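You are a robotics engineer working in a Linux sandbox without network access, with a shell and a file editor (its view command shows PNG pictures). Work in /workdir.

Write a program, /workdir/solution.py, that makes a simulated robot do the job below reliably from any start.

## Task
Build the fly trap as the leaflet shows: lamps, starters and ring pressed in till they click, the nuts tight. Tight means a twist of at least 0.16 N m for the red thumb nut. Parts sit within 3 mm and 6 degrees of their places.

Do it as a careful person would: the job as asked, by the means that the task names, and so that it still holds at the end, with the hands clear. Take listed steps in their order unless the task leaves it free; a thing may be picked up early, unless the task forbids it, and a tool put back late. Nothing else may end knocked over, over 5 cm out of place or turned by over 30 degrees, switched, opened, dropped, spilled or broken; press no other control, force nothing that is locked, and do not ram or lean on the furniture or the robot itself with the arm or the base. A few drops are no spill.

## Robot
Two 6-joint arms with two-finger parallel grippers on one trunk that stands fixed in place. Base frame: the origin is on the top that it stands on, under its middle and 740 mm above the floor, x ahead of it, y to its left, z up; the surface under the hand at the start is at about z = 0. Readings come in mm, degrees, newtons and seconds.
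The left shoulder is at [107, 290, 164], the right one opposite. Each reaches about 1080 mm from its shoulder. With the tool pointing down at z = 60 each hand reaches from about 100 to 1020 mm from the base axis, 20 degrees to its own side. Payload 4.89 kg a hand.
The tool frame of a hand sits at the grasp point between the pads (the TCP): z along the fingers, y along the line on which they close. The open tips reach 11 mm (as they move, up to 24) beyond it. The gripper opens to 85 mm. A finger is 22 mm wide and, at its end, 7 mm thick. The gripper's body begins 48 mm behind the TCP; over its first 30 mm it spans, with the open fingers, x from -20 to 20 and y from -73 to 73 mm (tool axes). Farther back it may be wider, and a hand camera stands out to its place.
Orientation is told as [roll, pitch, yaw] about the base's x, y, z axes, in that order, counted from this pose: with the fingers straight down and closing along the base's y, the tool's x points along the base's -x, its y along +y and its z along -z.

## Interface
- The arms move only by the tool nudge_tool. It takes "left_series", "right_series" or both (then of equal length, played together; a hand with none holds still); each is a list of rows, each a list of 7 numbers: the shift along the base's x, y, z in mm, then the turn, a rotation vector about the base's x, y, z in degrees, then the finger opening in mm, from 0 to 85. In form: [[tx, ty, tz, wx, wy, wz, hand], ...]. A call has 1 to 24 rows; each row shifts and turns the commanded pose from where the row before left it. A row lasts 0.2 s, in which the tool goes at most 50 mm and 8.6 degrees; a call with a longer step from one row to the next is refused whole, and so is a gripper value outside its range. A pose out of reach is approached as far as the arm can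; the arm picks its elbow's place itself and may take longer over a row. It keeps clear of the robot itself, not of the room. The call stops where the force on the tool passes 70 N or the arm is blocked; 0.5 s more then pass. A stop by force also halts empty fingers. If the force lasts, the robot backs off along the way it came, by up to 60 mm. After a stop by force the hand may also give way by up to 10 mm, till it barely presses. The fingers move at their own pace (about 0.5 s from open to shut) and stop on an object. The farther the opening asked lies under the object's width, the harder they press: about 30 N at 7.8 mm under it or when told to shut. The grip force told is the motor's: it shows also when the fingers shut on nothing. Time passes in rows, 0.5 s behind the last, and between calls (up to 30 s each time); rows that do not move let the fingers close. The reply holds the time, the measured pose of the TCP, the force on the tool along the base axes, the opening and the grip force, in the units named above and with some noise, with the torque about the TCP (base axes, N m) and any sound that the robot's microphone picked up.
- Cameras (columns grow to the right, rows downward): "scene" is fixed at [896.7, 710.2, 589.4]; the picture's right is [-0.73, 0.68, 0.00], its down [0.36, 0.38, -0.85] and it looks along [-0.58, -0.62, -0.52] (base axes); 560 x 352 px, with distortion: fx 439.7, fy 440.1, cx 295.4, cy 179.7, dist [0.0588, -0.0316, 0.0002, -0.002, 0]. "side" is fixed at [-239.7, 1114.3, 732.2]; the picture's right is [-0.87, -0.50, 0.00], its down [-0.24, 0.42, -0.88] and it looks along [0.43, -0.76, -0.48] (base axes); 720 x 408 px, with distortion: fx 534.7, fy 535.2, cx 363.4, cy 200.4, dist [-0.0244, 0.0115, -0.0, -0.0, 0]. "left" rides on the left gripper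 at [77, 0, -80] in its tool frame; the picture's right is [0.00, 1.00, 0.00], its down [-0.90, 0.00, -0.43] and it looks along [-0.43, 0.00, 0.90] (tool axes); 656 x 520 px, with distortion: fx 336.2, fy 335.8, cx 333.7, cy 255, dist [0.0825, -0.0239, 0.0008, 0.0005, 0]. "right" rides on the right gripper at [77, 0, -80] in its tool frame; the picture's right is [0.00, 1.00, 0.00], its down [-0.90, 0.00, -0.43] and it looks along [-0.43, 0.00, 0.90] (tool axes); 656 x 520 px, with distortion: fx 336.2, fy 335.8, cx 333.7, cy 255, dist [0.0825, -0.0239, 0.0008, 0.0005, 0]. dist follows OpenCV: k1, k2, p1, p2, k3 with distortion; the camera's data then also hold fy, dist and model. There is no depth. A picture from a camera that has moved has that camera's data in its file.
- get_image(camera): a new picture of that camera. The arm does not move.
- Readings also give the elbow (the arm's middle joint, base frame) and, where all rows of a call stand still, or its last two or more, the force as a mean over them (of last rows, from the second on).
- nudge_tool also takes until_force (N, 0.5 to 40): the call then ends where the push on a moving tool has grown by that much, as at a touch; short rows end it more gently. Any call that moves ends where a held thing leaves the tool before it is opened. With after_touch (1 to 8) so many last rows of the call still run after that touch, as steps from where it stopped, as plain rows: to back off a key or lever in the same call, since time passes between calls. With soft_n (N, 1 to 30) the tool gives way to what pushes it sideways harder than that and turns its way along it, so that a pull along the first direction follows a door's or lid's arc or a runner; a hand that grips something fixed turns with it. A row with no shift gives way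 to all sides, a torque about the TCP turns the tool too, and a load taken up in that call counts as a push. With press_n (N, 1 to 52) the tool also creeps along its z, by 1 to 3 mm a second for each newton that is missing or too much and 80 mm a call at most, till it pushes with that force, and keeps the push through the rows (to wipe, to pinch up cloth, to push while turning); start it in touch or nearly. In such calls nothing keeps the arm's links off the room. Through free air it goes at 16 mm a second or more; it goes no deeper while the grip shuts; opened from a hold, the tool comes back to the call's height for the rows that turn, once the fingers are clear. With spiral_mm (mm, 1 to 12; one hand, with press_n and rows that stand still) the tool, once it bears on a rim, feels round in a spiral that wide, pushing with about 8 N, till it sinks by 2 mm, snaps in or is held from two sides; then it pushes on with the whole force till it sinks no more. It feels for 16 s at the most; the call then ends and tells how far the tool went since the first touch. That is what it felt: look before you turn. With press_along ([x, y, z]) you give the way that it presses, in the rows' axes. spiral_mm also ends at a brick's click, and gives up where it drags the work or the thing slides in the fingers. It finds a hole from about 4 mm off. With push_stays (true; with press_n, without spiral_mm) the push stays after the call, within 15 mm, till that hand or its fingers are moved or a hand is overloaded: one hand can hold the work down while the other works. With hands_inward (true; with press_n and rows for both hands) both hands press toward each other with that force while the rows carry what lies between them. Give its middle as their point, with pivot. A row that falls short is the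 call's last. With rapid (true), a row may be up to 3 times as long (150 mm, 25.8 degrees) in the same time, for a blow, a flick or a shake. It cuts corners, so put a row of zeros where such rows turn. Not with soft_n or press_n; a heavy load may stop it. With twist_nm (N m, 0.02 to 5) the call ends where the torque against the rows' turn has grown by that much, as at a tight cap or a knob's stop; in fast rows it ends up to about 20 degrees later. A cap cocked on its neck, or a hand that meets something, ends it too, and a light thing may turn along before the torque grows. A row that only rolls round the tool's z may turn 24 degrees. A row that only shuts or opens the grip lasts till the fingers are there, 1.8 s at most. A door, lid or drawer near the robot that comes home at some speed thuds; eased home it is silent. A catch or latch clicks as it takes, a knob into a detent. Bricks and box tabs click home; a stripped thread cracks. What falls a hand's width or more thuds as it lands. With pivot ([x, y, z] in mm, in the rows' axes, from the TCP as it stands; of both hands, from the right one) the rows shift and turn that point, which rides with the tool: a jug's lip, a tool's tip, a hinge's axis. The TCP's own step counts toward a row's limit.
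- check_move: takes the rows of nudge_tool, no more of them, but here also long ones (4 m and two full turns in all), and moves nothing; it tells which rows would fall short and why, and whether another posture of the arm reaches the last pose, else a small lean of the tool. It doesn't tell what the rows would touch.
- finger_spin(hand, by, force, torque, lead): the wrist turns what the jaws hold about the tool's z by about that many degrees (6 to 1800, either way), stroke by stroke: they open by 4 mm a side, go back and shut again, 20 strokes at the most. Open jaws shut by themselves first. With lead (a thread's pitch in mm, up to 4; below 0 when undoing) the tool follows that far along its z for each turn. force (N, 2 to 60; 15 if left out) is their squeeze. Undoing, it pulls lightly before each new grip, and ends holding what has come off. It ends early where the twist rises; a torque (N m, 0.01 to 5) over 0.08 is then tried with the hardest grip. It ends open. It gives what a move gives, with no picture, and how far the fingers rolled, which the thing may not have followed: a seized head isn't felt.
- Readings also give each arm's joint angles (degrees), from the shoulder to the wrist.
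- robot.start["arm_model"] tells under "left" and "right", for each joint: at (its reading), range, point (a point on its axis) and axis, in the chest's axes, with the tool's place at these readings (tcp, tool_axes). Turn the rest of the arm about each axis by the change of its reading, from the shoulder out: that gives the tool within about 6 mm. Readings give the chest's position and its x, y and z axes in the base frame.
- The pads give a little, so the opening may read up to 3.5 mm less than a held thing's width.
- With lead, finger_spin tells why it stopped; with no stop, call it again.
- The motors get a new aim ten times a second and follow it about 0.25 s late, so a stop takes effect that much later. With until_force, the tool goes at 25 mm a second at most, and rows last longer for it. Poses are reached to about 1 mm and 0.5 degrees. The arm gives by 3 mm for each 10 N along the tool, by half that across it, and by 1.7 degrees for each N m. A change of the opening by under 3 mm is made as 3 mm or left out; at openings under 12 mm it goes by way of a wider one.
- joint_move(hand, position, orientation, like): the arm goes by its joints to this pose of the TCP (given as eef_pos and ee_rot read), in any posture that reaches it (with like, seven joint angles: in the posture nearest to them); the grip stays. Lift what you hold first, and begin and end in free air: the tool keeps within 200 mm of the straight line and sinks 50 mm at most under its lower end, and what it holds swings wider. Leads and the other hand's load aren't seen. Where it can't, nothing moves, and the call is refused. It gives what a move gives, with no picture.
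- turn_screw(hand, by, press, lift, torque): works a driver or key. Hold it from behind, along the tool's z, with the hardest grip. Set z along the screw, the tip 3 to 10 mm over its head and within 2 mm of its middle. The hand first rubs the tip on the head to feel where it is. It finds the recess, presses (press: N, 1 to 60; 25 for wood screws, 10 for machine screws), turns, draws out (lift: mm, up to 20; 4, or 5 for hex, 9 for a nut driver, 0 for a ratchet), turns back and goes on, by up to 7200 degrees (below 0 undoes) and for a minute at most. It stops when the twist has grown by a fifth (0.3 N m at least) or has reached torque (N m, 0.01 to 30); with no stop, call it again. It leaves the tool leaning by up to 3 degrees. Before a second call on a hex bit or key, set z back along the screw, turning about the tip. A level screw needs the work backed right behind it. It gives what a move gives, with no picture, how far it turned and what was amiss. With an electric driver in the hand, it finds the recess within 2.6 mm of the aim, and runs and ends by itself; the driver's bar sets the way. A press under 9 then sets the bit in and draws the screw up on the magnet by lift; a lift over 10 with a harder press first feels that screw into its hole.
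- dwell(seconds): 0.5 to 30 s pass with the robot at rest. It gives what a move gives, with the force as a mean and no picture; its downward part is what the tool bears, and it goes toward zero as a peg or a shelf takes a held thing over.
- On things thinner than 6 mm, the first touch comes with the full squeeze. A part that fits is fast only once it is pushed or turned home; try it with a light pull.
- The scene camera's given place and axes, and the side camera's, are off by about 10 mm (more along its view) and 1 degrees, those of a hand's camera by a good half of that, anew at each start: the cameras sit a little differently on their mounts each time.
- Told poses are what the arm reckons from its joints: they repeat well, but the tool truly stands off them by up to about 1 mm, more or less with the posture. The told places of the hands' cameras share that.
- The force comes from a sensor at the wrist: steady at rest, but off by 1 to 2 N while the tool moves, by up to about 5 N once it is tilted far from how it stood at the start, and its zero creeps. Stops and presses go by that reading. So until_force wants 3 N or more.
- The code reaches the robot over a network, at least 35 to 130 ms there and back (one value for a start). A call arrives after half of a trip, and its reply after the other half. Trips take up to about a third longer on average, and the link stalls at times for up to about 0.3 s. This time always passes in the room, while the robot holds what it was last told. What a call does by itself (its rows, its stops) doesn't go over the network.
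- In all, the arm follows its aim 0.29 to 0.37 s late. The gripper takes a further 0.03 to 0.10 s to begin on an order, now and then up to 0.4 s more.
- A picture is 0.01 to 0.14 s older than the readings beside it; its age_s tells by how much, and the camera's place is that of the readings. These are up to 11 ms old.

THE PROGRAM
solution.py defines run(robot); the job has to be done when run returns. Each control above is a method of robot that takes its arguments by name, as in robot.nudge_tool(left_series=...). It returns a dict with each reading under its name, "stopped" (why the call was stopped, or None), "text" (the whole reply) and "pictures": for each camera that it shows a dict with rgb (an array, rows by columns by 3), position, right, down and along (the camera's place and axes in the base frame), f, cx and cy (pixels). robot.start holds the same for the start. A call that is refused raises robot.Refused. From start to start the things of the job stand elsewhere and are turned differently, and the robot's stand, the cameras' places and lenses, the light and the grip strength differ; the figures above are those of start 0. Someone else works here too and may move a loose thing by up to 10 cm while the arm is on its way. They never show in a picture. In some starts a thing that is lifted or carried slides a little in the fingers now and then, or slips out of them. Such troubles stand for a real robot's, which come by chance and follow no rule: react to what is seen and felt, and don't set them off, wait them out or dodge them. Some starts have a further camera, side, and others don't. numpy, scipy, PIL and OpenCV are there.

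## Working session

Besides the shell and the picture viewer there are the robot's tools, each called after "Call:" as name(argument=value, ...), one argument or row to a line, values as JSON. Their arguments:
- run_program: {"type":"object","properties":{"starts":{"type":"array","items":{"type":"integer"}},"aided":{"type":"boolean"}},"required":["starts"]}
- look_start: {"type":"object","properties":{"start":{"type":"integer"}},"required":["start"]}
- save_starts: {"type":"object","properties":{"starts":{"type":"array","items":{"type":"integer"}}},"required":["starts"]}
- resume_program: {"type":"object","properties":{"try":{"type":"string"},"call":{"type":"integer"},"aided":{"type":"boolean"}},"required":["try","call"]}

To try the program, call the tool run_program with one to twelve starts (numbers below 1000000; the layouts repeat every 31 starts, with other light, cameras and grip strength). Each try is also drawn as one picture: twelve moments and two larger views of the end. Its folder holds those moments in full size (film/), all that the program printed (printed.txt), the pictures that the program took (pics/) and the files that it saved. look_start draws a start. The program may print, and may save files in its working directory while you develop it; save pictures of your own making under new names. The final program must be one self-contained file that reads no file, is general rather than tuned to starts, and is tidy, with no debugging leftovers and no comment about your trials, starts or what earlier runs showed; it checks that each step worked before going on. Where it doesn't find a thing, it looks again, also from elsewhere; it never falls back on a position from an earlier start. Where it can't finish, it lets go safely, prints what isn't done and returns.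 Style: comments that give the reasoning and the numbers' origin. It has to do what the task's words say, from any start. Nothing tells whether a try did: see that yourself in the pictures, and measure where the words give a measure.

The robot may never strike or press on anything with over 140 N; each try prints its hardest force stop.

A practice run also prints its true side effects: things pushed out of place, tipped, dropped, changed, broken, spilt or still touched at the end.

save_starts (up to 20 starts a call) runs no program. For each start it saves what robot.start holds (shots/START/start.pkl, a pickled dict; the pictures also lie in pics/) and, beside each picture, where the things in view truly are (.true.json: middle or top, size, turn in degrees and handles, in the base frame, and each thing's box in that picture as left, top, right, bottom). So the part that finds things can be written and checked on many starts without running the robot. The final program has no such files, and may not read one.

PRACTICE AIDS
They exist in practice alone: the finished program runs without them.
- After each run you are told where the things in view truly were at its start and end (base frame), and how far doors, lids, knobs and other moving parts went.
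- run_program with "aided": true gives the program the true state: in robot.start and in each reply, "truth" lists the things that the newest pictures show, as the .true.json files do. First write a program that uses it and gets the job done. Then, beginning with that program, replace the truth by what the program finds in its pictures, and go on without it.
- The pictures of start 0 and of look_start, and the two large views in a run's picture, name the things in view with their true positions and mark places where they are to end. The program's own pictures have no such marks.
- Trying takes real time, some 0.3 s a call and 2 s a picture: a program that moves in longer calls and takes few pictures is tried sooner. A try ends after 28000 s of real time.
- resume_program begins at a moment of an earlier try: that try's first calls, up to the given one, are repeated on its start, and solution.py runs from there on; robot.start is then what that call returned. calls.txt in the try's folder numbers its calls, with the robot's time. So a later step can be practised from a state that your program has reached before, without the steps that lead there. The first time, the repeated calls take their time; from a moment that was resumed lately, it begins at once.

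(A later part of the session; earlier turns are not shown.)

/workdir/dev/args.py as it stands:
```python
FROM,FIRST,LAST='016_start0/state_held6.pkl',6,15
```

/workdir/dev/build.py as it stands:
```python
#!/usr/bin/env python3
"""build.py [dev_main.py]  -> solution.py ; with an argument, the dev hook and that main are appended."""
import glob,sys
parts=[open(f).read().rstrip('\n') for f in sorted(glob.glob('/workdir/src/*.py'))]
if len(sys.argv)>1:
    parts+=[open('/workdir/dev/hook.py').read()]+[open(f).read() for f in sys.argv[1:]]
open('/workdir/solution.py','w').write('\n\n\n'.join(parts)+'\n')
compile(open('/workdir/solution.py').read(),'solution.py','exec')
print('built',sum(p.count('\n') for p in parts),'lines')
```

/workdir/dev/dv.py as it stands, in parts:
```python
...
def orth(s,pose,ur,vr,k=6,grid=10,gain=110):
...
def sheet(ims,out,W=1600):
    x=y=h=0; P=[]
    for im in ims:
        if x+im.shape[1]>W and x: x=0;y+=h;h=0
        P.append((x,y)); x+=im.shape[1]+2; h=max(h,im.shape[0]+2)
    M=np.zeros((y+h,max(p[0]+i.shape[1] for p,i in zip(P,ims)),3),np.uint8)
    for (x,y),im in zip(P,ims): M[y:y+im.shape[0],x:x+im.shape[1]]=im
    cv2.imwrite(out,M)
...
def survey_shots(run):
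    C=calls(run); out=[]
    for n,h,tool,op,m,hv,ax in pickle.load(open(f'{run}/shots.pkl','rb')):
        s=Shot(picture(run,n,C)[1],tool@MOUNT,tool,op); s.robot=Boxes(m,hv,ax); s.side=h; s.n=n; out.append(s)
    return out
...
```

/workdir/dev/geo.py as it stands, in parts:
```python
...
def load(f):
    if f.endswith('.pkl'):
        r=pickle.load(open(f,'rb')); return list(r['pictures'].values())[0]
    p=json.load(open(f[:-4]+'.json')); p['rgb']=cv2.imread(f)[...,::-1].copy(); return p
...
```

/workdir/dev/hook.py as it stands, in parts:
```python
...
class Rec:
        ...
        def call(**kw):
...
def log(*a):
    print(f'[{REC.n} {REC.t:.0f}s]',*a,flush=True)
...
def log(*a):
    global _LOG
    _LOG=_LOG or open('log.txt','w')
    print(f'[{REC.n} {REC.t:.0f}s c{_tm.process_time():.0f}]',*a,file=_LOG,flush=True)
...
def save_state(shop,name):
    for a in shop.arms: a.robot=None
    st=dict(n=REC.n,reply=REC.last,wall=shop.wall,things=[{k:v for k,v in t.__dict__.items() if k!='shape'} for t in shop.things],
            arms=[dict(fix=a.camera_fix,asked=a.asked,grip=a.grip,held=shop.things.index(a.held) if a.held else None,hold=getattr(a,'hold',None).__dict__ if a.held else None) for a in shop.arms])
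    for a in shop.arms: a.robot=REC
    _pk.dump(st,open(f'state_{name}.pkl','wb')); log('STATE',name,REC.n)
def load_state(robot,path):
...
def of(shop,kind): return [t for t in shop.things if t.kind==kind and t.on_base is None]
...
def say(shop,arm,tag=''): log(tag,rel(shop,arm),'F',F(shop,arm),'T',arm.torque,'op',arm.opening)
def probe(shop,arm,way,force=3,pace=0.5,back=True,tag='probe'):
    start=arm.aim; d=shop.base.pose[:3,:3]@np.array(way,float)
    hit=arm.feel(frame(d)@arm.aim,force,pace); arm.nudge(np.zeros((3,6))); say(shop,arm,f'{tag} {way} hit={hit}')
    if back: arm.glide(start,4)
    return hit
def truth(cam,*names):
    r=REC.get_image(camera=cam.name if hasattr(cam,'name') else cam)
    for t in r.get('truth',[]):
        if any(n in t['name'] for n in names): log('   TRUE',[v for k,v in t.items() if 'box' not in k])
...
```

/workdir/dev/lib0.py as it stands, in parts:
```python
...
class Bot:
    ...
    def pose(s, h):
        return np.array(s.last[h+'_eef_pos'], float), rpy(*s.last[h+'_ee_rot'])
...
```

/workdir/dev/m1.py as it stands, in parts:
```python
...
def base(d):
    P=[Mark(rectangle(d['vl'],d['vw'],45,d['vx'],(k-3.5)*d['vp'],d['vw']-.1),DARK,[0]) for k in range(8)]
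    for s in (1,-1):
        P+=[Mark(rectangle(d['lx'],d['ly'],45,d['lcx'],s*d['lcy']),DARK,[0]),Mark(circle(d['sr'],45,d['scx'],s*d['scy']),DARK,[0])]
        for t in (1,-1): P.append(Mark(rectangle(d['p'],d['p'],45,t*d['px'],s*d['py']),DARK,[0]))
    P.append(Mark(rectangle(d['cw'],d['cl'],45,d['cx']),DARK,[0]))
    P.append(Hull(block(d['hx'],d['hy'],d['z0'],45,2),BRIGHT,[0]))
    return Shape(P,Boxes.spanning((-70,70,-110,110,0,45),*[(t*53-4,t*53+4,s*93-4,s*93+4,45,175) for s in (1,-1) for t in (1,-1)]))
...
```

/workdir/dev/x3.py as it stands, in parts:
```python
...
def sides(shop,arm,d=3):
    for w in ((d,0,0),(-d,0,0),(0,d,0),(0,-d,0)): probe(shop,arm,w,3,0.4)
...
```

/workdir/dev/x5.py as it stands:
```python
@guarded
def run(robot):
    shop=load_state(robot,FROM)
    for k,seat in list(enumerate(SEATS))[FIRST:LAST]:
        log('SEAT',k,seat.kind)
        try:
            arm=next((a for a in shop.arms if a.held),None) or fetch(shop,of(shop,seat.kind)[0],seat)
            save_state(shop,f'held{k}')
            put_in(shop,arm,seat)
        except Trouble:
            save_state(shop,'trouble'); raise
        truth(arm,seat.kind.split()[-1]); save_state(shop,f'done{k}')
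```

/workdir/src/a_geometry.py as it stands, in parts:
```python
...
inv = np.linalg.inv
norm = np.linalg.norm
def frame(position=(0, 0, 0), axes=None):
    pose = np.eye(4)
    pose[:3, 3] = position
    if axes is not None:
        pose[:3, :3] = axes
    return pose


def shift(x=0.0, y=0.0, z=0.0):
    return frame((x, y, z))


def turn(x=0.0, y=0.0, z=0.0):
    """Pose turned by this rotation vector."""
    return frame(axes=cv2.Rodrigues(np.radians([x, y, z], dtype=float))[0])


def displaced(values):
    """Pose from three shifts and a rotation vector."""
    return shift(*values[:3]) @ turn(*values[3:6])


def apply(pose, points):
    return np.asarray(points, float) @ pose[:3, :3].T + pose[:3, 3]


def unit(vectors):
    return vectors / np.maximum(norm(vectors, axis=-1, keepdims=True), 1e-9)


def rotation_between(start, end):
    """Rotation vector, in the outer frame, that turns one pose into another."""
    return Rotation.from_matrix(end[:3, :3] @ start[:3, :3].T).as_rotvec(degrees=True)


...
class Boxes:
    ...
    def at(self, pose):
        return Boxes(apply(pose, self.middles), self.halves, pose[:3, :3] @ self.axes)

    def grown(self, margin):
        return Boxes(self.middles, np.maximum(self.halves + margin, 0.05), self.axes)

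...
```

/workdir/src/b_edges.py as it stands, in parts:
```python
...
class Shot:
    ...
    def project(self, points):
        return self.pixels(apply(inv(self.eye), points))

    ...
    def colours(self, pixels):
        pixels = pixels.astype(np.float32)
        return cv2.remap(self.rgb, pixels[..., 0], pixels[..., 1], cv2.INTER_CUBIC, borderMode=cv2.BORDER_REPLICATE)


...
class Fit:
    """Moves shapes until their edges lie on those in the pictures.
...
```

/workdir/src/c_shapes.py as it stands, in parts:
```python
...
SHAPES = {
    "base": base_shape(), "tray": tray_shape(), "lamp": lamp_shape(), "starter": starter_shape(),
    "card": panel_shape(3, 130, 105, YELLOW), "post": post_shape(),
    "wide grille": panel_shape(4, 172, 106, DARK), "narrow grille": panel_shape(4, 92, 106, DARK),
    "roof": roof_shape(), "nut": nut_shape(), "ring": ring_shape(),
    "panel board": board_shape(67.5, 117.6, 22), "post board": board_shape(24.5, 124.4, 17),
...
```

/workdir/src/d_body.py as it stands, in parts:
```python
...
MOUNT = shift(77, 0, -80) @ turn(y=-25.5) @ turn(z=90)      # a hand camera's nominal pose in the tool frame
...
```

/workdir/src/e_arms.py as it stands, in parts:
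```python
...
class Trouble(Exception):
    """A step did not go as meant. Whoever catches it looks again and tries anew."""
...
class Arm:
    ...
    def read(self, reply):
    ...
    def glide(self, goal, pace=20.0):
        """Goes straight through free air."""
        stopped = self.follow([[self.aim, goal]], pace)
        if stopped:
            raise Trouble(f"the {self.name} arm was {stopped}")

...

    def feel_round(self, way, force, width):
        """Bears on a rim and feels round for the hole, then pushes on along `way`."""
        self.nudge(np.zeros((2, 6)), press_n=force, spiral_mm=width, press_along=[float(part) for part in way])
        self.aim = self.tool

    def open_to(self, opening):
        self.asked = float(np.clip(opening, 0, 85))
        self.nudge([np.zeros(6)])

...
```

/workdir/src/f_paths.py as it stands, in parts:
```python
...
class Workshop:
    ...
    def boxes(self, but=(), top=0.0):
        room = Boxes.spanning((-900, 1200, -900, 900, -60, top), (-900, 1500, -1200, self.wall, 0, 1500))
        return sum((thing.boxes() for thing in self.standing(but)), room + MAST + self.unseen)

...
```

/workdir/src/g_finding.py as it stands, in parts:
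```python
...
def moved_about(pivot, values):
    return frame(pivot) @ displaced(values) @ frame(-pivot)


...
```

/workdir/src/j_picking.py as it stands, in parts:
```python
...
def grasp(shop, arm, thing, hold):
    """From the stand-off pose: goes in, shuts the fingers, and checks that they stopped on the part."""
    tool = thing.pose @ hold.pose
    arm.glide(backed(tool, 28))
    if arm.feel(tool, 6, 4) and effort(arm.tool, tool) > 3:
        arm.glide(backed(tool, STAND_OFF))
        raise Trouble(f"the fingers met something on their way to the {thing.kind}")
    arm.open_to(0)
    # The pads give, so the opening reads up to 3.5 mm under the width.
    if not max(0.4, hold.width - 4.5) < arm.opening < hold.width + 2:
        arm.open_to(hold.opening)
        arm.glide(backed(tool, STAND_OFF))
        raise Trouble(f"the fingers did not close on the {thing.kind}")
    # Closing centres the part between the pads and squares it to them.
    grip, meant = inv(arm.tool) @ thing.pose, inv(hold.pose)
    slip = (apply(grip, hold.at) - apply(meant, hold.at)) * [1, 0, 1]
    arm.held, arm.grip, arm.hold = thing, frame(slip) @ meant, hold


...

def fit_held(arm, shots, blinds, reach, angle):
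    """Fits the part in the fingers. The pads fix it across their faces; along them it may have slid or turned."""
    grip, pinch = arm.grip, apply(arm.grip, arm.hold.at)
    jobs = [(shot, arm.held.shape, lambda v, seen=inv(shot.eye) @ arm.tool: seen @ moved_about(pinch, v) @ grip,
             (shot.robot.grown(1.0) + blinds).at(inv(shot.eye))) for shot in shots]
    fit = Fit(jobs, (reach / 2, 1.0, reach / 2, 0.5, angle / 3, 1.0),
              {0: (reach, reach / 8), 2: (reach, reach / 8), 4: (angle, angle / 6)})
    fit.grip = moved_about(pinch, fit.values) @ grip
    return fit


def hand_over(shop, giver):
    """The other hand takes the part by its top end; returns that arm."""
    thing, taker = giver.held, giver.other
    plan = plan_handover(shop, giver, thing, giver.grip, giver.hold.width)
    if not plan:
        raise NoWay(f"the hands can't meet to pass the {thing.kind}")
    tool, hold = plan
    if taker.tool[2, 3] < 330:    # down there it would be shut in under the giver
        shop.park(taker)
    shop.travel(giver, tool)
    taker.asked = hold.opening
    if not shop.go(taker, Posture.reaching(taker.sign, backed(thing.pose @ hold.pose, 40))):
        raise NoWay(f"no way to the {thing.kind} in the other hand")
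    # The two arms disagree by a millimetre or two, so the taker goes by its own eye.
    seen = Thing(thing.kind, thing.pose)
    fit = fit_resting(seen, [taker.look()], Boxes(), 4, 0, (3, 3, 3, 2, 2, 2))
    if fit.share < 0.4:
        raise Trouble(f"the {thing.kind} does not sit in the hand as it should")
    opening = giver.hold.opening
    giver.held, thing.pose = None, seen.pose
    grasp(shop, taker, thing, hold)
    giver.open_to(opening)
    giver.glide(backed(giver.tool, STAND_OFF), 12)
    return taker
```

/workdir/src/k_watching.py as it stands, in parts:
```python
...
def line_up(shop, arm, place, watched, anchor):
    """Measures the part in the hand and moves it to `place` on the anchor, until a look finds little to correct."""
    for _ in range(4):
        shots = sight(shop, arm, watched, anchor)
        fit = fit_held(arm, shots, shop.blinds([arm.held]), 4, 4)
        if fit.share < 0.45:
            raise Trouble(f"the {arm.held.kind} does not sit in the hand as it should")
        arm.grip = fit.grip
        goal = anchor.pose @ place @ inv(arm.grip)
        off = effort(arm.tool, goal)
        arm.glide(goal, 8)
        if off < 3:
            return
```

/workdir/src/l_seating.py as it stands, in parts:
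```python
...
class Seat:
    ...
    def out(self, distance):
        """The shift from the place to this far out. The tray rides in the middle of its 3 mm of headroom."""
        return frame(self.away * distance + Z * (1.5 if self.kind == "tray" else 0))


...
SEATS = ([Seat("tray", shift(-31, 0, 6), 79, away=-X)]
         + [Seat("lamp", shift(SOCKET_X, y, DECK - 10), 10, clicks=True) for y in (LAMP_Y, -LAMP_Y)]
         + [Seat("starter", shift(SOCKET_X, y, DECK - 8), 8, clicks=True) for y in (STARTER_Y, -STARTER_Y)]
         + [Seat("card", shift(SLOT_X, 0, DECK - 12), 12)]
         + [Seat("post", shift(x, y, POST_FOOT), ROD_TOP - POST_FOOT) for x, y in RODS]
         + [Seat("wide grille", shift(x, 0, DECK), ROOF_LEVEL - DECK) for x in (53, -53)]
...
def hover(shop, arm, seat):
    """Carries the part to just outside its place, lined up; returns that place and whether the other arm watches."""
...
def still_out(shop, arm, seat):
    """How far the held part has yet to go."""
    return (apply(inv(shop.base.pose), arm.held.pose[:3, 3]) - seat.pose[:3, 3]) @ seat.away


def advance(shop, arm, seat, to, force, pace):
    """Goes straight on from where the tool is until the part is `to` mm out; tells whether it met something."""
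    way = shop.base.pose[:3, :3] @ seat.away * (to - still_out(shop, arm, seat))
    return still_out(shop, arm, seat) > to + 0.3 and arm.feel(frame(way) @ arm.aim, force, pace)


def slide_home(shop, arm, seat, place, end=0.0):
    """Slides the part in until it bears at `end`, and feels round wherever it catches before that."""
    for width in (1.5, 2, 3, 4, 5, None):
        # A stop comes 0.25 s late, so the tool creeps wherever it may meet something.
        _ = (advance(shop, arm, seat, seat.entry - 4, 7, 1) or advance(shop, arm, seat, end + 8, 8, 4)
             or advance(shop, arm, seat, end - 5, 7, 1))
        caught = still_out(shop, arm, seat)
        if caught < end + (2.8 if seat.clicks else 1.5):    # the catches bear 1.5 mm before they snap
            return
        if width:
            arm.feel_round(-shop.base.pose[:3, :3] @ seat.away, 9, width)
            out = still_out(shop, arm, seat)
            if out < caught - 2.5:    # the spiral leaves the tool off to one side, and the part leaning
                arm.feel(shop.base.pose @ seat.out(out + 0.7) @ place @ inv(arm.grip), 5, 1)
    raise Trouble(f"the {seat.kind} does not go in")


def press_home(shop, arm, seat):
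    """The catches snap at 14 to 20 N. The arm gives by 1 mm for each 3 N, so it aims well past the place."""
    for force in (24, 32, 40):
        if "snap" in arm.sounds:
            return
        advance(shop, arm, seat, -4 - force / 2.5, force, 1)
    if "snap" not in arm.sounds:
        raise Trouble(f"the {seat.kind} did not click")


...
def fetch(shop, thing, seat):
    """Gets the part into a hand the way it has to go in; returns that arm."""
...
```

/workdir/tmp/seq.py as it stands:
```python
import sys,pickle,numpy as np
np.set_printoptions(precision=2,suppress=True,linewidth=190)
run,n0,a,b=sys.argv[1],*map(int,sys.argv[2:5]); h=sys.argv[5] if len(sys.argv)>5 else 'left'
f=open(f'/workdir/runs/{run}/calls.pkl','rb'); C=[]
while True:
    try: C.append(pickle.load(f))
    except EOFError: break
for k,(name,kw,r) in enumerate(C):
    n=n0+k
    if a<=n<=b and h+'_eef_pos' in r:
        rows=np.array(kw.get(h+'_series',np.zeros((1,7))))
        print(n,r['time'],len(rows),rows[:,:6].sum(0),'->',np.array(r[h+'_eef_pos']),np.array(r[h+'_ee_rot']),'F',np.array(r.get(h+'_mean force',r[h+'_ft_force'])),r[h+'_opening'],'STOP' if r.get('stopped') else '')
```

```bash
cd /workdir && grep -v "fit_trap\|STATE held\|TRUE" runs/017_start0/log.txt | cut -c1-170 | tail -90
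```

```text
[430 699s c0] SEAT 6 post
[436 709s c1]     fit_held < line_up [434, 436] [0.77 0.69] 286 [ 0.43 -0.05 -0.66 -0.27  0.01  0.22] +- [0.17 0.05 0.19 0.11 0.15 0.41]
[441 713s c1]     fit_held < line_up [439, 441] [0.78 0.6 ] 284 [-0.08  0.    0.01 -0.05  0.14 -0.09] +- [0.19 0.05 0.22 0.11 0.16 0.41]
[442 714s c1]   hover right watched True [ 53.11  92.74 174.27   0.08   0.02 -89.77]
[446 728s c1]    stop on way to -5: out 0.5 [ 53.49  92.68  41.47   0.08   0.02 -89.77] F [ 0.1 -0.2  1. ]
[452 733s c2]     fit_resting < check_seated [450, 452] [0.83 0.77] 235 [ 0.22 -0.22  0.66  0.06 -0.15  0.27] +- [0.38 0.3  0.54 0.33 0.26 0.54]
[453 733s c2] STATE done6 453
[453 733s c2] SEAT 7 post
[457 742s c2]     fit_resting < look_again [457] [0.76] 141 [ 0.21 -0.03  0.13  0.01  0.    0.08] +- [0.17 0.27 0.38 0.15 0.15 0.64]
[461 748s c2]   picked right 20.0 cost 0.0 F [ 0.8 -0.2 -1.4]
[467 758s c3]     fit_held < line_up [465, 467] [0.64 0.58] 285 [ 0.23  0.01  0.09 -0.05  0.06  0.19] +- [0.19 0.07 0.23 0.13 0.16 0.48]
[472 762s c3]     fit_held < line_up [470, 472] [0.57 0.68] 282 [-0.06 -0.03  0.06  0.12  0.03  0.13] +- [0.21 0.07 0.26 0.14 0.17 0.47]
[473 764s c3]   hover right watched True [ 52.63 -92.71 174.02  -0.2    0.06 -90.05]
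[477 776s c3]    stop on way to -5: out 0.6 [ 52.62 -93.48  41.62  -0.27   0.14 -90.05] F [ 0.7  0.1 -0.1]
[483 782s c4]     fit_resting < check_seated [481, 483] [0.81 0.63] 252 [-1.04 -0.49  0.48 -0.21  0.56  0.09] +- [0.41 0.33 0.56 0.36 0.26 0.57]
[484 782s c4] STATE done7 484
[484 782s c4] SEAT 8 post
[488 792s c4]     fit_resting < look_again [488] [0.76] 143 [-0.02 -0.47  0.09  0.01  0.    0.21] +- [0.17 0.27 0.38 0.15 0.15 0.63]
[492 798s c4]   picked right 20.0 cost 0.0 F [ 1.1  0.4 -1.9]
[498 806s c4]     fit_held < line_up [496, 498] [0.66 0.82] 285 [-0.3   0.02  0.07  0.03 -0.04  0.  ] +- [0.2  0.06 0.23 0.14 0.2  0.46]
[503 811s c5]     fit_held < line_up [501, 503] [0.7  0.73] 284 [ 0.1  -0.01 -0.13  0.02  0.32 -0.13] +- [0.18 0.06 0.21 0.13 0.17 0.47]
[504 812s c5]   hover right watched True [-53.47  92.16 174.76  -0.13   0.26   0.16]
[508 826s c5]    stop on way to -5: out -0.2 [-53.16  92.97  40.76  -0.13   0.26   0.16] F [0.3 0.1 0.4]
[514 831s c5]     fit_resting < check_seated [512, 514] [0.75 0.51] 244 [ 0.13 -0.01  0.44 -0.38 -0.32  0.05] +- [0.29 0.42 0.6  0.29 0.31 0.65]
[515 831s c6] STATE done8 515
[515 831s c6] SEAT 9 post
[519 841s c6]     fit_resting < look_again [519] [0.89] 140 [ 0.   -0.14  0.02  0.   -0.01  0.17] +- [0.16 0.25 0.36 0.15 0.15 0.55]
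[523 848s c6]   picked left 20.0 cost 0.0 F [-0.5 -0.4 -1. ]
[531 866s c6]     fit_held < line_up [529, 531] [0.89 0.71] 286 [ 0.08  0.04 -0.18 -0.23 -0.24  0.12] +- [0.19 0.05 0.21 0.09 0.16 0.37]
[536 870s c7]     fit_held < line_up [534, 536] [0.91 0.78] 281 [-0.02 -0.    0.01  0.   -0.07  0.07] +- [0.19 0.05 0.21 0.1  0.16 0.38]
[537 872s c7]   hover left watched True [ -52.52  -93.44  174.11    0.29   -0.06 -179.94]
[541 885s c7]    stop on way to -5: out 0.4 [ -52.7   -93.89   41.41    0.29   -0.06 -179.94] F [-0.2  -0.19  1.4 ]
[547 890s c8]     fit_resting < check_seated [545, 547] [0.74 0.52] 240 [ 0.26  0.62 -0.13 -0.11  0.02  0.18] +- [0.38 0.47 0.55 0.37 0.43 0.61]
[548 890s c8] STATE done9 548
[548 890s c8] SEAT 10 wide grille
[551 897s c8]     fit_resting < look_again [551] [0.98] 197 [-0.5  -0.66  0.07  0.    0.   -0.06] +- [0.14 0.28 0.39 0.15 0.15 0.05]
[555 904s c8]   picked left 4.1 cost 0.0 F [-0.4  0.1  0.1]
[562 916s c8]     fit_held < line_up [560, 562] [0.88 1.  ] 320 [-0.02 -0.06  0.29  0.85 -0.12  0.09] +- [0.16 0.08 0.09 0.11 0.09 0.08]
[567 920s c9]     fit_held < line_up [565, 567] [0.88 0.97] 339 [ 0.08 -0.02  0.72  0.28 -0.01  0.02] +- [0.15 0.07 0.1  0.11 0.1  0.08]
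[568 922s c9]   hover left watched True [ 53.08   0.27 156.88   0.1   -0.06   0.05]
[570 926s c9]    stop on way to 8: out 98.9 [ 54.5    0.23 143.88  -0.19  -0.46   0.35] F [ 0.4 -0.1  0.6]
[571 932s c9]   > left nudge_tool ['the left tool went since the first touch: [2.1, 9.4, -15.8]', 'stopped in row 2 (left hand): it sank and bears again, or is held from'
[574 941s c9]    stop on way to 8: out 83.8 [ 54.82  -3.41 128.8   -4.    -0.18   0.34] F [0.3 0.4 0.4]
[575 947s c9]   > left nudge_tool ['the left tool went since the first touch: [2.0, 12.6, -21.3]', 'stopped in row 2 (left hand): it sank and bears again, or is held from
[577 950s c9]    stop on way to 8: out 63.3 [ 55.79  -5.2  108.29 -11.59   0.75  -0.46] F [0.59 1.21 2.  ]
[578 963s c9]   > left nudge_tool ['the left tool went since the first touch: [-3.3, -0.6, -8.1]', 'stopped in row 2 (left hand): it sank and bears again, or is held from
[580 967s c9]    stop on way to 8: out 54.9 [ 54.24  -7.94  99.88 -12.6   -0.3    2.01] F [0.7 0.8 0.8]
[581 973s c9]   > left nudge_tool ['the left tool went since the first touch: [-0.7, 8.6, -24.2]', 'stopped in row 2 (left hand): it sank and bears again, or is held from
[583 977s c9]    stop on way to 8: out 32.0 [ 56.16 -14.12  77.01 -20.6   -0.61   2.28] F [0.89 2.91 2.39]
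[584 994s c9]   > left nudge_tool ['the left tool went since the first touch: [-4.8, -0.9, -3.9]']
[587 1004s c9]    stop on way to 8: out 25.5 [ 52.    -8.78  70.45 -14.59  -0.81   4.21] F [1.99 4.21 2.69]
[587 1004s c9] STATE trouble 587
[587 1004s c9] Traceback (most recent call last):
  File "solution.py", line 1887, in run
    try: fn(robot)
         ~~^^^^^^^
  File "solution.py", line 1927, in run
    put_in(shop,arm,seat)
    ~~~~~~^^^^^^^^^^^^^^^
  File "solution.py", line 1756, in put_in
    slide_home(shop, arm, seat, place)
    ~~~~~~~~~~^^^^^^^^^^^^^^^^^^^^^^^^
  File "solution.py", line 1722, in slide_home
    raise Trouble(f"the {seat.kind} does not go in")
<run_path>.Trouble: the wide grille does not go in
```

```bash
cd /workdir && ls runs/017_start0/film runs/017_start0/f056*; python tmp/seq.py 017_start0 430 566 574; python - <<'E'
import cv2,glob,numpy as np
b=cv2.imread(glob.glob('/workdir/runs/017_start0/f0567_fit_held*')[0])
cv2.imwrite('/workdir/tmp/o.jpg',b)
E
```

```text
runs/017_start0/f0562_fit_held_560.jpg
runs/017_start0/f0562_fit_trap_560.jpg
runs/017_start0/f0562_fit_trap_562.jpg
runs/017_start0/f0567_fit_held_565.jpg
runs/017_start0/f0567_fit_trap_565.jpg
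runs/017_start0/f0567_fit_trap_567.jpg

runs/017_start0/film:
00_636s.png
01_675s.png
02_711s.png
03_711s.png
04_748s.png
05_791s.png
06_836s.png
07_882s.png
08_932s.png
09_932s.png
10_994s.png
11_1004s.png
566 920.4 1 [0. 0. 0. 0. 0. 0.] -> [428.7  -1.  268.2] [  0.7   0.2 -89.9] F [-0.1  -0.1   0.67] 4.1 
568 921.9 1 [ 0.16 -0.01  0.35  0.11 -0.22  0.02] -> [428.7  -1.1 268.2] [  1.    0.5 -89.9] F [-0.2 -0.3  0.5] 4.1 
569 924.2 8 [-0.03  0.04 -7.88  0.    0.    0.  ] -> [429.1  -1.2 263.2] [  1.1   0.  -89.9] F [-0.5  1.7  6.9] 4.1 
570 925.7 13 [ -0.18   0.24 -51.42   0.     0.     0.  ] -> [429.3  -0.5 255.2] [  1.4   0.2 -89.6] F [ 0.4 -0.1  0.6] 4.1 STOP
571 931.6 2 [0. 0. 0. 0. 0. 0.] -> [431.8   8.4 237.8] [  0.3  -8.1 -90. ] F [0.87 3.79 7.28] 4.1 STOP
572 936.0 17 [-1.1  -3.27  0.63  2.95 -0.22  0.03] -> [430.7   5.3 240.3] [  0.5  -5.8 -89.9] F [1.  2.8 5.8] 4.1 
573 939.9 16 [-1.03 -3.08  0.59  2.77 -0.21  0.03] -> [429.8   3.4 241.2] [  0.8  -3.2 -89.6] F [0.5 1.4 1. ] 4.1 STOP
574 941.1 20 [ -0.26   0.36 -77.05   0.     0.     0.  ] -> [430.1   3.3 239.9] [  1.1  -3.6 -89.6] F [0.3 0.4 0.4] 4.1 STOP
```

View /workdir/tmp/o.jpg

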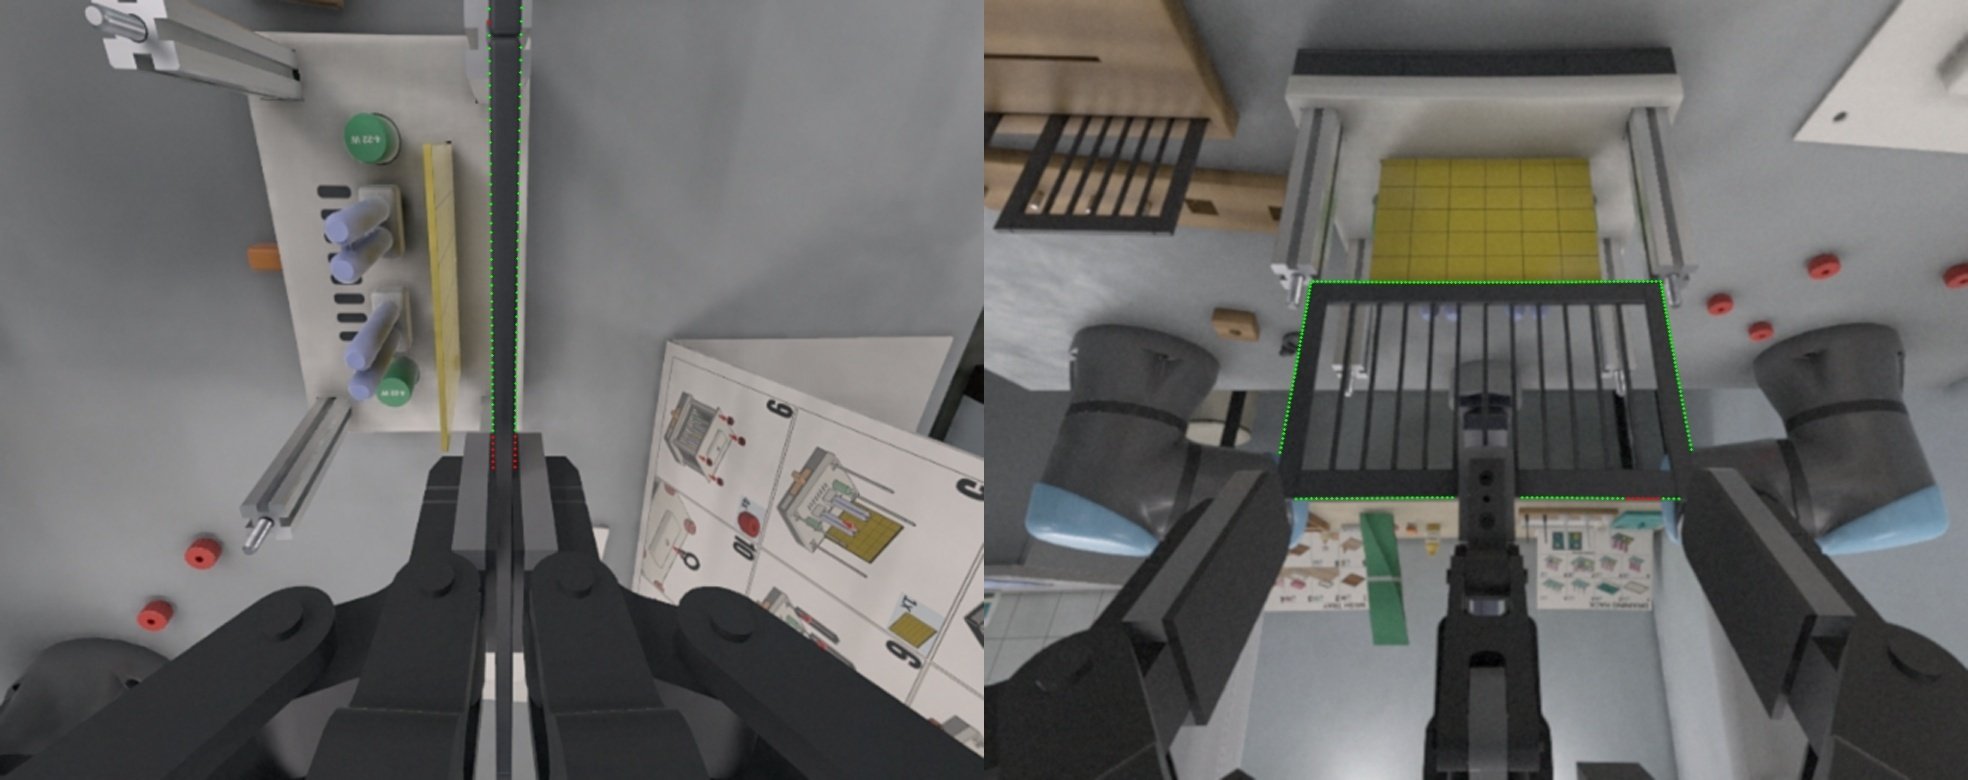

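View /workdir/runs/017_start0/film.png

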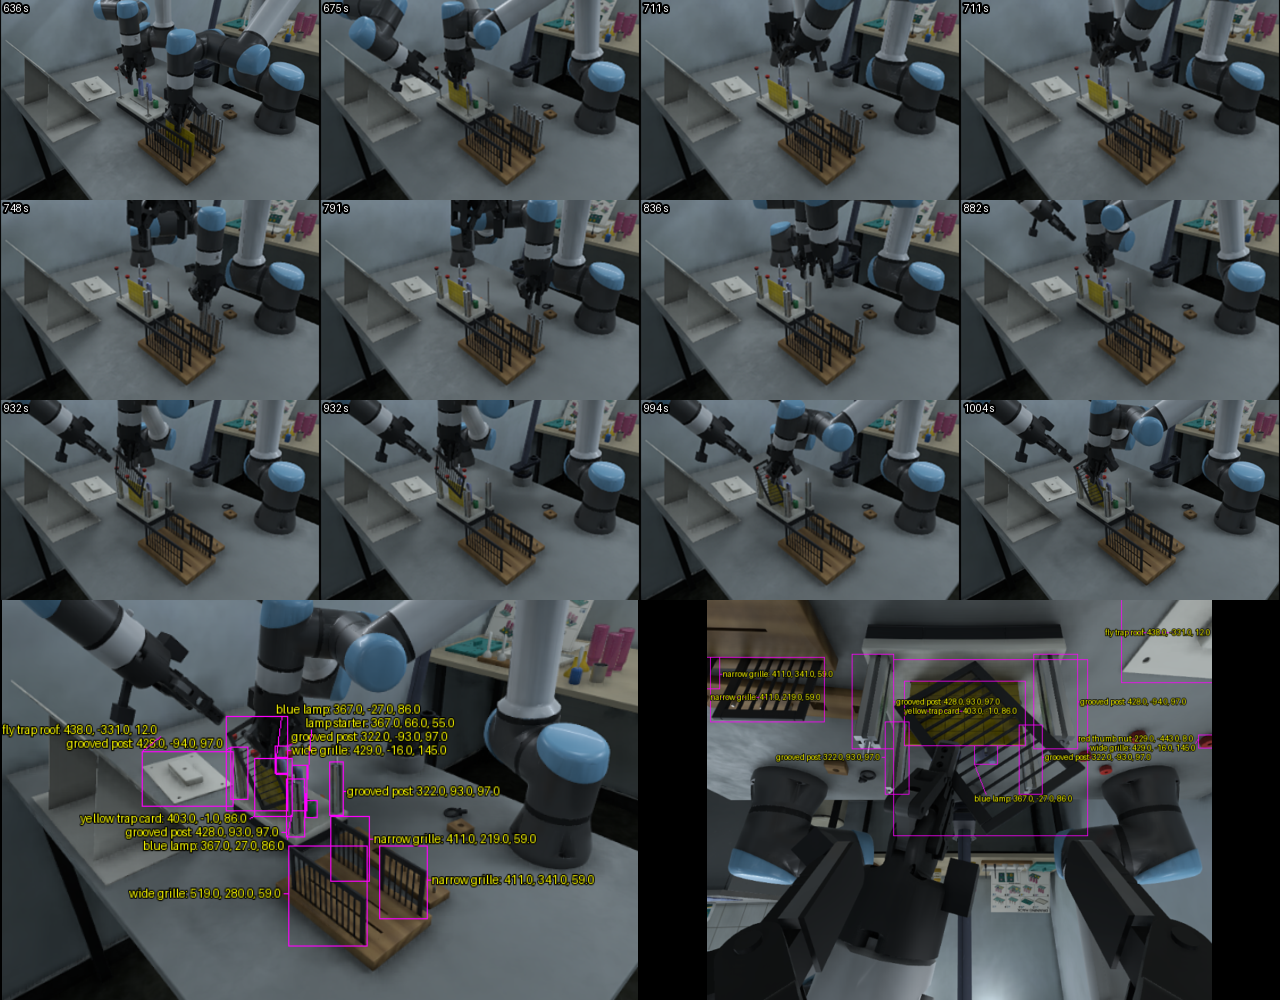

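```bash
cd /workdir && grep "TRUE" runs/017_start0/log.txt | grep "97.0" | cut -c1-140 | tail -4; python - <<'E'
p='/workdir/src/l_seating.py'; s=open(p).read()
a=s.index("def slide_home("); b=s.index("def press_home(")
s=s[:a]+'''def tap_offsets(seat, count):
    """Sideways offsets that wind outward from nothing like a sunflower's seeds, to 2 mm at the 25th.
    A panel is tried across its slot with each end on its own; the roof is also turned a little."""
    a, b = 0.4 * math.sqrt(count) * np.array([math.cos(2.4 * count), math.sin(2.4 * count)])
    third = 0.25 * math.sqrt(count) * math.sin(1.7 * count)
    reach = norm(SHAPES[seat.kind].boxes.halves[0, :2])
    if seat.kind == "tray":
        return shift(0, a, third / 2)
    if seat.kind == "card" or seat.kind.endswith("grille"):
        return shift(a, third) @ turn(z=math.degrees(0.7 * b / reach))
    return shift(a, b) @ turn(z=math.degrees(third / max(reach, 40)))


def slide_home(shop, arm, seat, place, end=0.0):
    """Slides the part in until it bears at `end`. Where it catches before that, it is lifted and tapped down a
    little to one side. Taps of under 4 N neither push the light base about nor turn a panel in the fingers."""
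    middle, aside, deepest, misses = seat.pose, seat.pose, math.inf, 0
    while misses < 22:
        # A stop comes 0.3 s late, so the tool creeps wherever it may meet something.
        inside = still_out(shop, arm, seat) < seat.entry - 1.2
        force = 3.5 + (min(misses, 3) + 6 * seat.clicks) * inside
        _ = (advance(shop, arm, seat, max(seat.entry - 6, end - 5 * (seat.entry < 16)), force, 0.7)
             or advance(shop, arm, seat, end + 7, force + 2, 4) or advance(shop, arm, seat, end - 5, force + 2, 1))
        caught = still_out(shop, arm, seat)
        if caught < end + (2.8 if seat.clicks else 1.5):    # the catches bear 1.5 mm before they snap
            return
        if caught < deepest - 2:
            middle, deepest, misses = aside, caught, 0
        aside = middle @ tap_offsets(seat, misses)
        misses += 1
        arm.glide(shop.base.pose @ seat.out(caught + 1.5) @ aside @ inv(seat.pose) @ place @ inv(arm.grip), 4)
    raise Trouble(f"the {seat.kind} does not go in")


'''+s[b:]
s=s.replace("max(seat.entry - 6, end - 5 * (seat.entry < 16))","seat.entry - 6 if seat.entry > 16 else end - 5")
open(p,'w').write(s)
p='/workdir/src/e_arms.py'; s=open(p).read()
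a=s.index("    def feel_round("); b=s.index("    def open_to(")
s=s[:a]+s[b:]
open(p,'w').write(s)
p='/workdir/src/j_picking.py'; s=open(p).read()
a=s.index("def fit_held("); b=s.index("def hand_over(")
s=s[:a]+'''def squared(grip, hold):
    """The grip without what the pads don't allow: the part can only slide and turn along their faces."""
    meant = inv(hold.pose)
    pinch = apply(meant, hold.at)
    slide = (apply(grip, hold.at) - pinch) * [1, 0, 1]
    return frame(slide) @ moved_about(pinch, [0, 0, 0, *(rotation_between(meant, grip) * Y)]) @ meant


def fit_held(arm, shots, blinds, reach, angle):
    """Fits the part in the fingers, which may have slid by `reach` mm or turned by `angle` degrees."""
    grip = squared(arm.grip, arm.hold)
    pinch = apply(grip, arm.hold.at)
    jobs = [(shot, arm.held.shape, lambda v, seen=inv(shot.eye) @ arm.tool: seen @ moved_about(pinch, v) @ grip,
             (shot.robot.grown(1.0) + blinds).at(inv(shot.eye))) for shot in shots]
    fit = Fit(jobs, (reach / 2, 0.2, reach / 2, 0.05, angle / 3, 0.15),
              {0: (reach, reach / 8), 2: (reach, reach / 8), 4: (angle, angle / 6)})
    fit.grip = moved_about(pinch, fit.values) @ grip
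    return fit


'''+s[b:]
s=s.replace('''    # Closing centres the part between the pads and squares it to them.
    grip, meant = inv(arm.tool) @ thing.pose, inv(hold.pose)
    slip = (apply(grip, hold.at) - apply(meant, hold.at)) * [1, 0, 1]
    arm.held, arm.grip, arm.hold = thing, frame(slip) @ meant, hold
''','''    arm.held, arm.grip, arm.hold = thing, squared(inv(arm.tool) @ thing.pose, hold), hold
''')
open(p,'w').write(s)
p='/workdir/src/k_watching.py'; s=open(p).read()
s=s.replace("        if off < 3:\n","        if off < 7:\n")
open(p,'w').write(s)
E
echo "FROM,FIRST,LAST='017_start0/state_held10.pkl',10,15" > dev/args.py; python dev/build.py dev/args.py dev/x5.py; grep "STATE held10" runs/017_start0/log.txt
```

```text
[548 890s c8]    TRUE ['grooved post', [322.0, -92.0, 97.0], [20.0, 20.0, 112.0], 90.0, 0, [41.0, 153.0]]
[548 890s c8]    TRUE ['grooved post', [322.0, 93.0, 97.0], [20.0, 20.0, 112.0], -90.0, 0, [41.0, 153.0]]
[548 890s c8]    TRUE ['grooved post', [428.0, -93.0, 97.0], [20.0, 20.0, 112.0], -180.0, 0, [41.0, 153.0]]
[548 890s c8]    TRUE ['grooved post', [429.0, 92.0, 97.0], [20.0, 20.0, 112.0], -180.0, 0, [41.0, 153.0]]
built 1906 lines
[555 904s c8] STATE held10 555
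```

Call:
resume_program(
  try="017_start0",
  call=555,
  aided=true,
)

```text
start 0: the program ran to its end; ended at 1139 s after 145 calls; force stops 0; side effects: none; picture: runs/018_start0/film.png
truly, at the start (base frame, mm): wide grille middle [483.0, 280.0, 59.0], turned -90.0 degrees; narrow grille middle [411.0, 341.0, 59.0], turned -90.0 degrees; wide grille middle [519.0, 280.0, 59.0], turned -90.0 degrees; narrow grille middle [411.0, 219.0, 59.0], turned -90.0 degrees; yellow trap card middle [447.0, 280.0, 59.0], turned -90.0 degrees; grooved post middle [347.0, 362.0, 72.0], turned -96.0 degrees; grooved post middle [343.0, 327.0, 72.0], turned -96.0 degrees; grooved post middle [340.0, 291.0, 72.0], turned -96.0 degrees; grooved post middle [336.0, 255.0, 72.0], turned -96.0 degrees; fly trap roof middle [438.0, -331.0, 12.0], turned -97.0 degrees; orange catch tray middle [183.0, -118.0, 10.0], turned -110.0 degrees; blue lamp middle [382.0, 473.0, 8.0], turned 118.0 degrees; lamp starter middle [241.0, 363.0, 11.0], turned -93.0 degrees; blue lamp middle [607.0, 285.0, 8.0], turned -172.0 degrees; lamp starter middle [535.0, 24.0, 11.0], turned 163.0 degrees; red thumb nut middle [229.0, -443.0, 8.0], turned -57.0 degrees
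truly, at the end (base frame, mm): wide grille middle [428.0, 0.0, 98.0], turned -90.0 degrees; narrow grille middle [375.0, 93.0, 98.0], turned 0.0 degrees; wide grille middle [323.0, -1.0, 98.0], turned -90.0 degrees; narrow grille middle [375.0, -92.0, 98.0], turned -180.0 degrees; yellow trap card middle [403.0, -1.0, 86.0], turned -90.0 degrees; grooved post middle [322.0, -93.0, 97.0], turned 91.0 degrees; grooved post middle [322.0, 93.0, 97.0], turned -89.0 degrees; grooved post middle [428.0, -93.0, 97.0], turned 179.0 degrees; grooved post middle [429.0, 92.0, 97.0], turned -180.0 degrees; fly trap roof middle [376.0, 0.0, 165.0], turned 90.0 degrees; orange catch tray middle [331.0, 0.0, 16.0], turned -90.0 degrees; blue lamp middle [367.0, 27.0, 86.0], turned -90.0 degrees; lamp starter middle [367.0, 66.0, 55.0], turned -178.0 degrees; blue lamp middle [367.0, -27.0, 86.0], turned -90.0 degrees; lamp starter middle [367.0, -66.0, 55.0], turned -180.0 degrees; red thumb nut middle [229.0, -443.0, 8.0], turned -57.0 degrees
```

```bash
cd /workdir && grep -v "fit_trap\|STATE held\|TRUE" runs/018_start0/log.txt | cut -c1-150 | tail -70
```

```text
[555 904s c1] SEAT 10 wide grille
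[562 916s c1]     fit_held < line_up [560, 562] [0.88 0.58] 321 [ 0.29  0.05 -0.61  0.01 -0.    0.09] +- [0.22 0.07 0.12 0.05 0.12 0.07]
[567 921s c2]     fit_held < line_up [565, 567] [0.86 0.8 ] 338 [-0.82  0.09  0.16 -0.02 -0.06  0.05] +- [0.17 0.07 0.13 0.05 0.12 0.07]
[568 922s c2]   hover left watched True [ 53.31  -0.36 157.27   0.15   0.01   0.23]
[571 934s c2]    stop on way to -5: out 0.8 [53.45 -0.5  45.77 -0.15  0.01  0.13] F [-0.21  0.31  1.6 ]
[577 940s c3]     fit_resting < check_seated [575, 577] [0.89 0.6 ] 273 [-0.37  0.   -0.45 -0.2   0.39  0.19] +- [0.24 3.   0.9  0.2  0.26 0.05]
[578 940s c3] STATE done10 578
[578 940s c3] SEAT 11 wide grille
[581 946s c3]     fit_resting < look_again [581] [0.99] 196 [-0.54 -0.86  0.06  0.    0.   -0.06] +- [0.14 0.24 0.39 0.15 0.15 0.04]
[585 953s c3]   picked left 4.1 cost 0.0 F [-0.1 -0.3  0. ]
[591 962s c4]     fit_held < line_up [589, 591] [0.89 0.72] 320 [-0.33 -0.   -0.19  0.03 -0.    0.09] +- [0.27 0.06 0.09 0.05 0.1  0.06]
[596 966s c4]     fit_held < line_up [594, 596] [0.91 0.54] 333 [ 0.46  0.03 -0.15  0.01 -0.33  0.06] +- [0.29 0.07 0.13 0.05 0.14 0.07]
[597 967s c4]   hover left watched True [-52.47  -0.7  156.75  -0.39  -0.06   0.05]
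[600 979s c4]    stop on way to -5: out -0.0 [-52.33  -1.53  44.95  -0.49  -0.06   0.05] F [-0.5   0.41  0.7 ]
[606 985s c5]     fit_resting < check_seated [604, 606] [0.87 0.94] 256 [ 0.56  0.   -0.47  0.02  0.09  0.05] +- [1.26 3.   0.88 0.19 1.36 0.05]
[607 985s c5] STATE done11 607
[607 985s c5] SEAT 12 narrow grille
[610 992s c5]     fit_resting < look_again [610] [0.98] 105 [-0.4   0.95  0.04 -0.    0.   -0.08] +- [0.15 1.55 0.4  0.15 0.15 0.13]
[614 998s c5]   picked left 4.1 cost 0.0 F [ 0.1 -0.3  0. ]
[621 1011s c6]     fit_held < line_up [619, 621] [0.71 0.84] 240 [-1.8   0.08 -0.82 -0.01 -0.11 -0.01] +- [0.14 0.08 0.16 0.05 0.14 0.12]
[626 1016s c7]     fit_held < line_up [624, 626] [0.73 0.74] 234 [-0.11  0.09 -0.14 -0.01  0.09 -0.  ] +- [0.17 0.08 0.18 0.05 0.17 0.12]
[627 1017s c7]   hover left watched True [  0.08  92.9  156.85  -0.     0.21  89.94]
[630 1029s c7]    stop on way to -5: out 0.8 [ 0.11 92.32 45.75 -0.08  0.13 89.94] F [-0.2 -0.7  1.2]
[636 1034s c7]     fit_resting < check_seated [634, 636] [0.87 0.88] 134 [ 0.    0.12 -0.47 -0.04 -0.14 -0.16] +- [3.   1.26 0.94 1.36 0.48 0.15]
[637 1034s c7] STATE done12 637
[637 1034s c7] SEAT 13 narrow grille
[641 1041s c7]     fit_resting < look_again [641] [0.97] 102 [-0.42  0.01  0.02 -0.    0.   -0.06] +- [ 0.16 15.    0.4   0.15  0.15  0.14]
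[645 1048s c7]   picked right 4.1 cost 0.0 F [ 0.4 -0.3 -1.1]
[652 1062s c8]     fit_held < line_up [650, 652] [0.69 0.99] 240 [ 0.48  0.   -0.09  0.02 -0.11  0.06] +- [0.11 0.08 0.1  0.05 0.1  0.12]
[657 1066s c9]     fit_held < line_up [655, 657] [0.73 1.  ] 235 [-0.25 -0.06 -0.12  0.02 -0.03  0.03] +- [0.12 0.08 0.12 0.05 0.12 0.12]
[658 1068s c9]   hover right watched True [ -0.08 -92.53 157.14   0.12  -0.04 -90.18]
[661 1080s c9]    stop on way to -5: out 0.4 [  0.76 -92.39  45.45   0.12  -0.2  -89.68] F [0.8 0.5 0.4]
[667 1085s c9]     fit_resting < check_seated [665, 667] [0.98 1.  ] 92 [-0.    0.43 -0.32  0.05 -0.17  0.25] +- [3.   0.16 0.94 0.17 0.39 0.17]
[668 1085s c9] STATE done13 668
[668 1085s c9] SEAT 14 roof
[671 1091s c9]     fit_resting < look_again [671] [0.97] 328 [-0.4   0.68  0.73  0.03 -0.11 -0.05] +- [0.08 0.11 0.07 0.06 0.1  0.05]
[675 1098s c9]   picked right 44.0 cost 0.0 F [ 0.5  0.3 -2.5]
[684 1120s c11]     fit_held < line_up [682, 684] [0.88 0.73] 555 [ 0.03  0.02 -0.2  -0.03 -0.16 -0.06] +- [0.15 0.06 0.04 0.04 0.04 0.05]
[689 1124s c11]     fit_held < line_up [687, 689] [0.9  0.67] 547 [-0.01  0.03 -0.03 -0.02 -0.03 -0.06] +- [0.15 0.06 0.05 0.04 0.05 0.05]
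[690 1125s c11]   hover right watched True [ -0.16   0.16 174.39  -0.2    0.44 179.79]
[693 1133s c11]    stop on way to -5: out 0.7 [ -0.27   0.33 153.69  -0.51  -0.34 179.9 ] F [ 1.01 -0.2  -2.1 ]
[699 1138s c12]     fit_resting < check_seated [697, 699] [0.93 0.92] 680 [-0.05  0.34  0.65  0.12 -0.16  0.1 ] +- [0.06 0.15 0.08 0.05 0.06 0.05]
[700 1138s c12] STATE done14 700
```

```bash
cd /workdir && cat > tmp/rod.py <<'E'
exec(open('dev/dv.py').read())
run='runs/009_start0'
st=pickle.load(open(run+'/state_tray_hover.pkl','rb'))
S={s.n:s for s in survey_shots(run)}
B=st['things'][0]['pose']
ims=[]
s=S[79]; s.eye=s.tool@MOUNT@displaced(st['arms'][1]['fix'])
c=apply(B,(-53,-93,0)); d=unit((c-s.eye[:3,3])*[1,1,0]); c=c-d*2.5
P=frame(c,np.column_stack([Z,np.cross(d,Z),d]))
ims.append(orth(s,P,(140,176),(-8,8),k=30,grid=5,gain=110))
zs=np.arange(150,168,0.05); v=s.colours(s.project(apply(P,np.c_[zs,0*zs,0*zs]))[None])[0].mean(1); v-=v.mean()
print(sorted([(round(abs((v*np.exp(2j*np.pi*zs/p)).sum()),1),round(p,2)) for p in np.arange(0.7,3,0.02)])[-4:])
sheet(ims,'tmp/o.png',1400)
E
python tmp/rod.py
```

```text
[(np.float64(3.6), np.float64(2.92)), (np.float64(3.6), np.float64(2.94)), (np.float64(3.7), np.float64(2.96)), (np.float64(3.7), np.float64(2.98))]
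```

View /workdir/tmp/o.png

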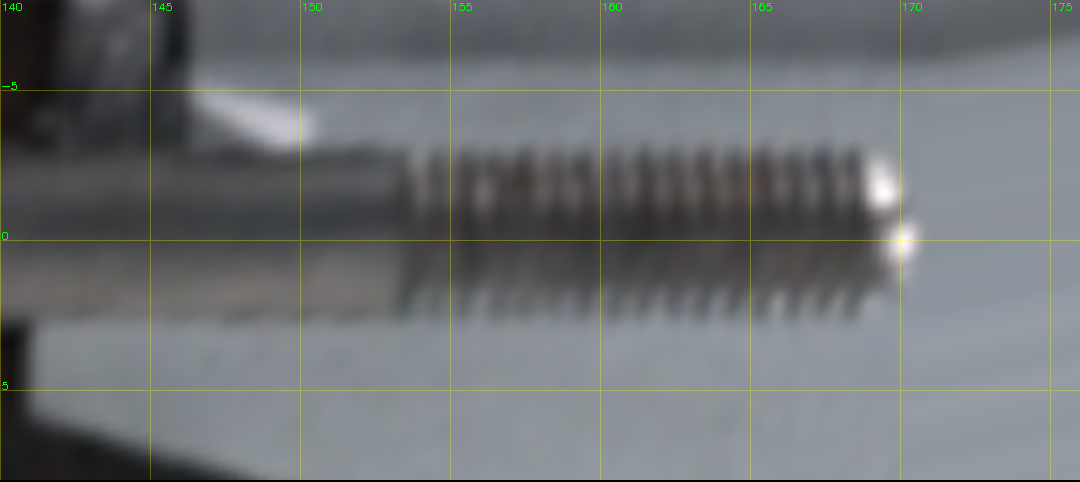

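```bash
cd /workdir && cat > dev/x6.py <<'E'
def spin(shop,arm,**kw):
    r=arm.call('finger_spin',hand=arm.name,**kw); arm.aim=arm.tool
    log('TEXT',[l for l in r['text'].split('\n') if not l.startswith(_SKIP)],{k:v for k,v in r.items() if not k.startswith(('left','right','chest','text','pictures','truth','time'))})
    say(shop,arm,f'spin {kw} joints {arm.posture.joints[5]}')
@guarded
def run(robot):
    shop=load_state(robot,'018_start0/state_done14.pkl'); seat=SEATS[15]
    nut=[t for t in of(shop,'nut') if t.pose[1,3]<-400][0]
    arm=fetch(shop,nut,seat)
    place,w=hover(shop,arm,seat); save_state(shop,'nut_hover')
    probe(shop,arm,(0,0,-12),3.5,0.7,False)
    truth(arm.other,'nut')
    sides(shop,arm,2)
    probe(shop,arm,(0,0,-6),5,0.7,False)
    save_state(shop,'nut_on')
    spin(shop,arm,by=360,lead=1.0,force=15); truth(arm.other,'nut')
    spin(shop,arm,by=1800,lead=1.0,force=15,torque=0.25); truth(arm.other,'nut')
    spin(shop,arm,by=1800,lead=1.0,force=15,torque=0.25); truth(arm.other,'nut')
    spin(shop,arm,by=1800,lead=1.0,force=15,torque=0.25); truth(arm.other,'nut')
    save_state(shop,'nut_tight')
E
python dev/build.py dev/x6.py
```

```text
built 1913 lines
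```

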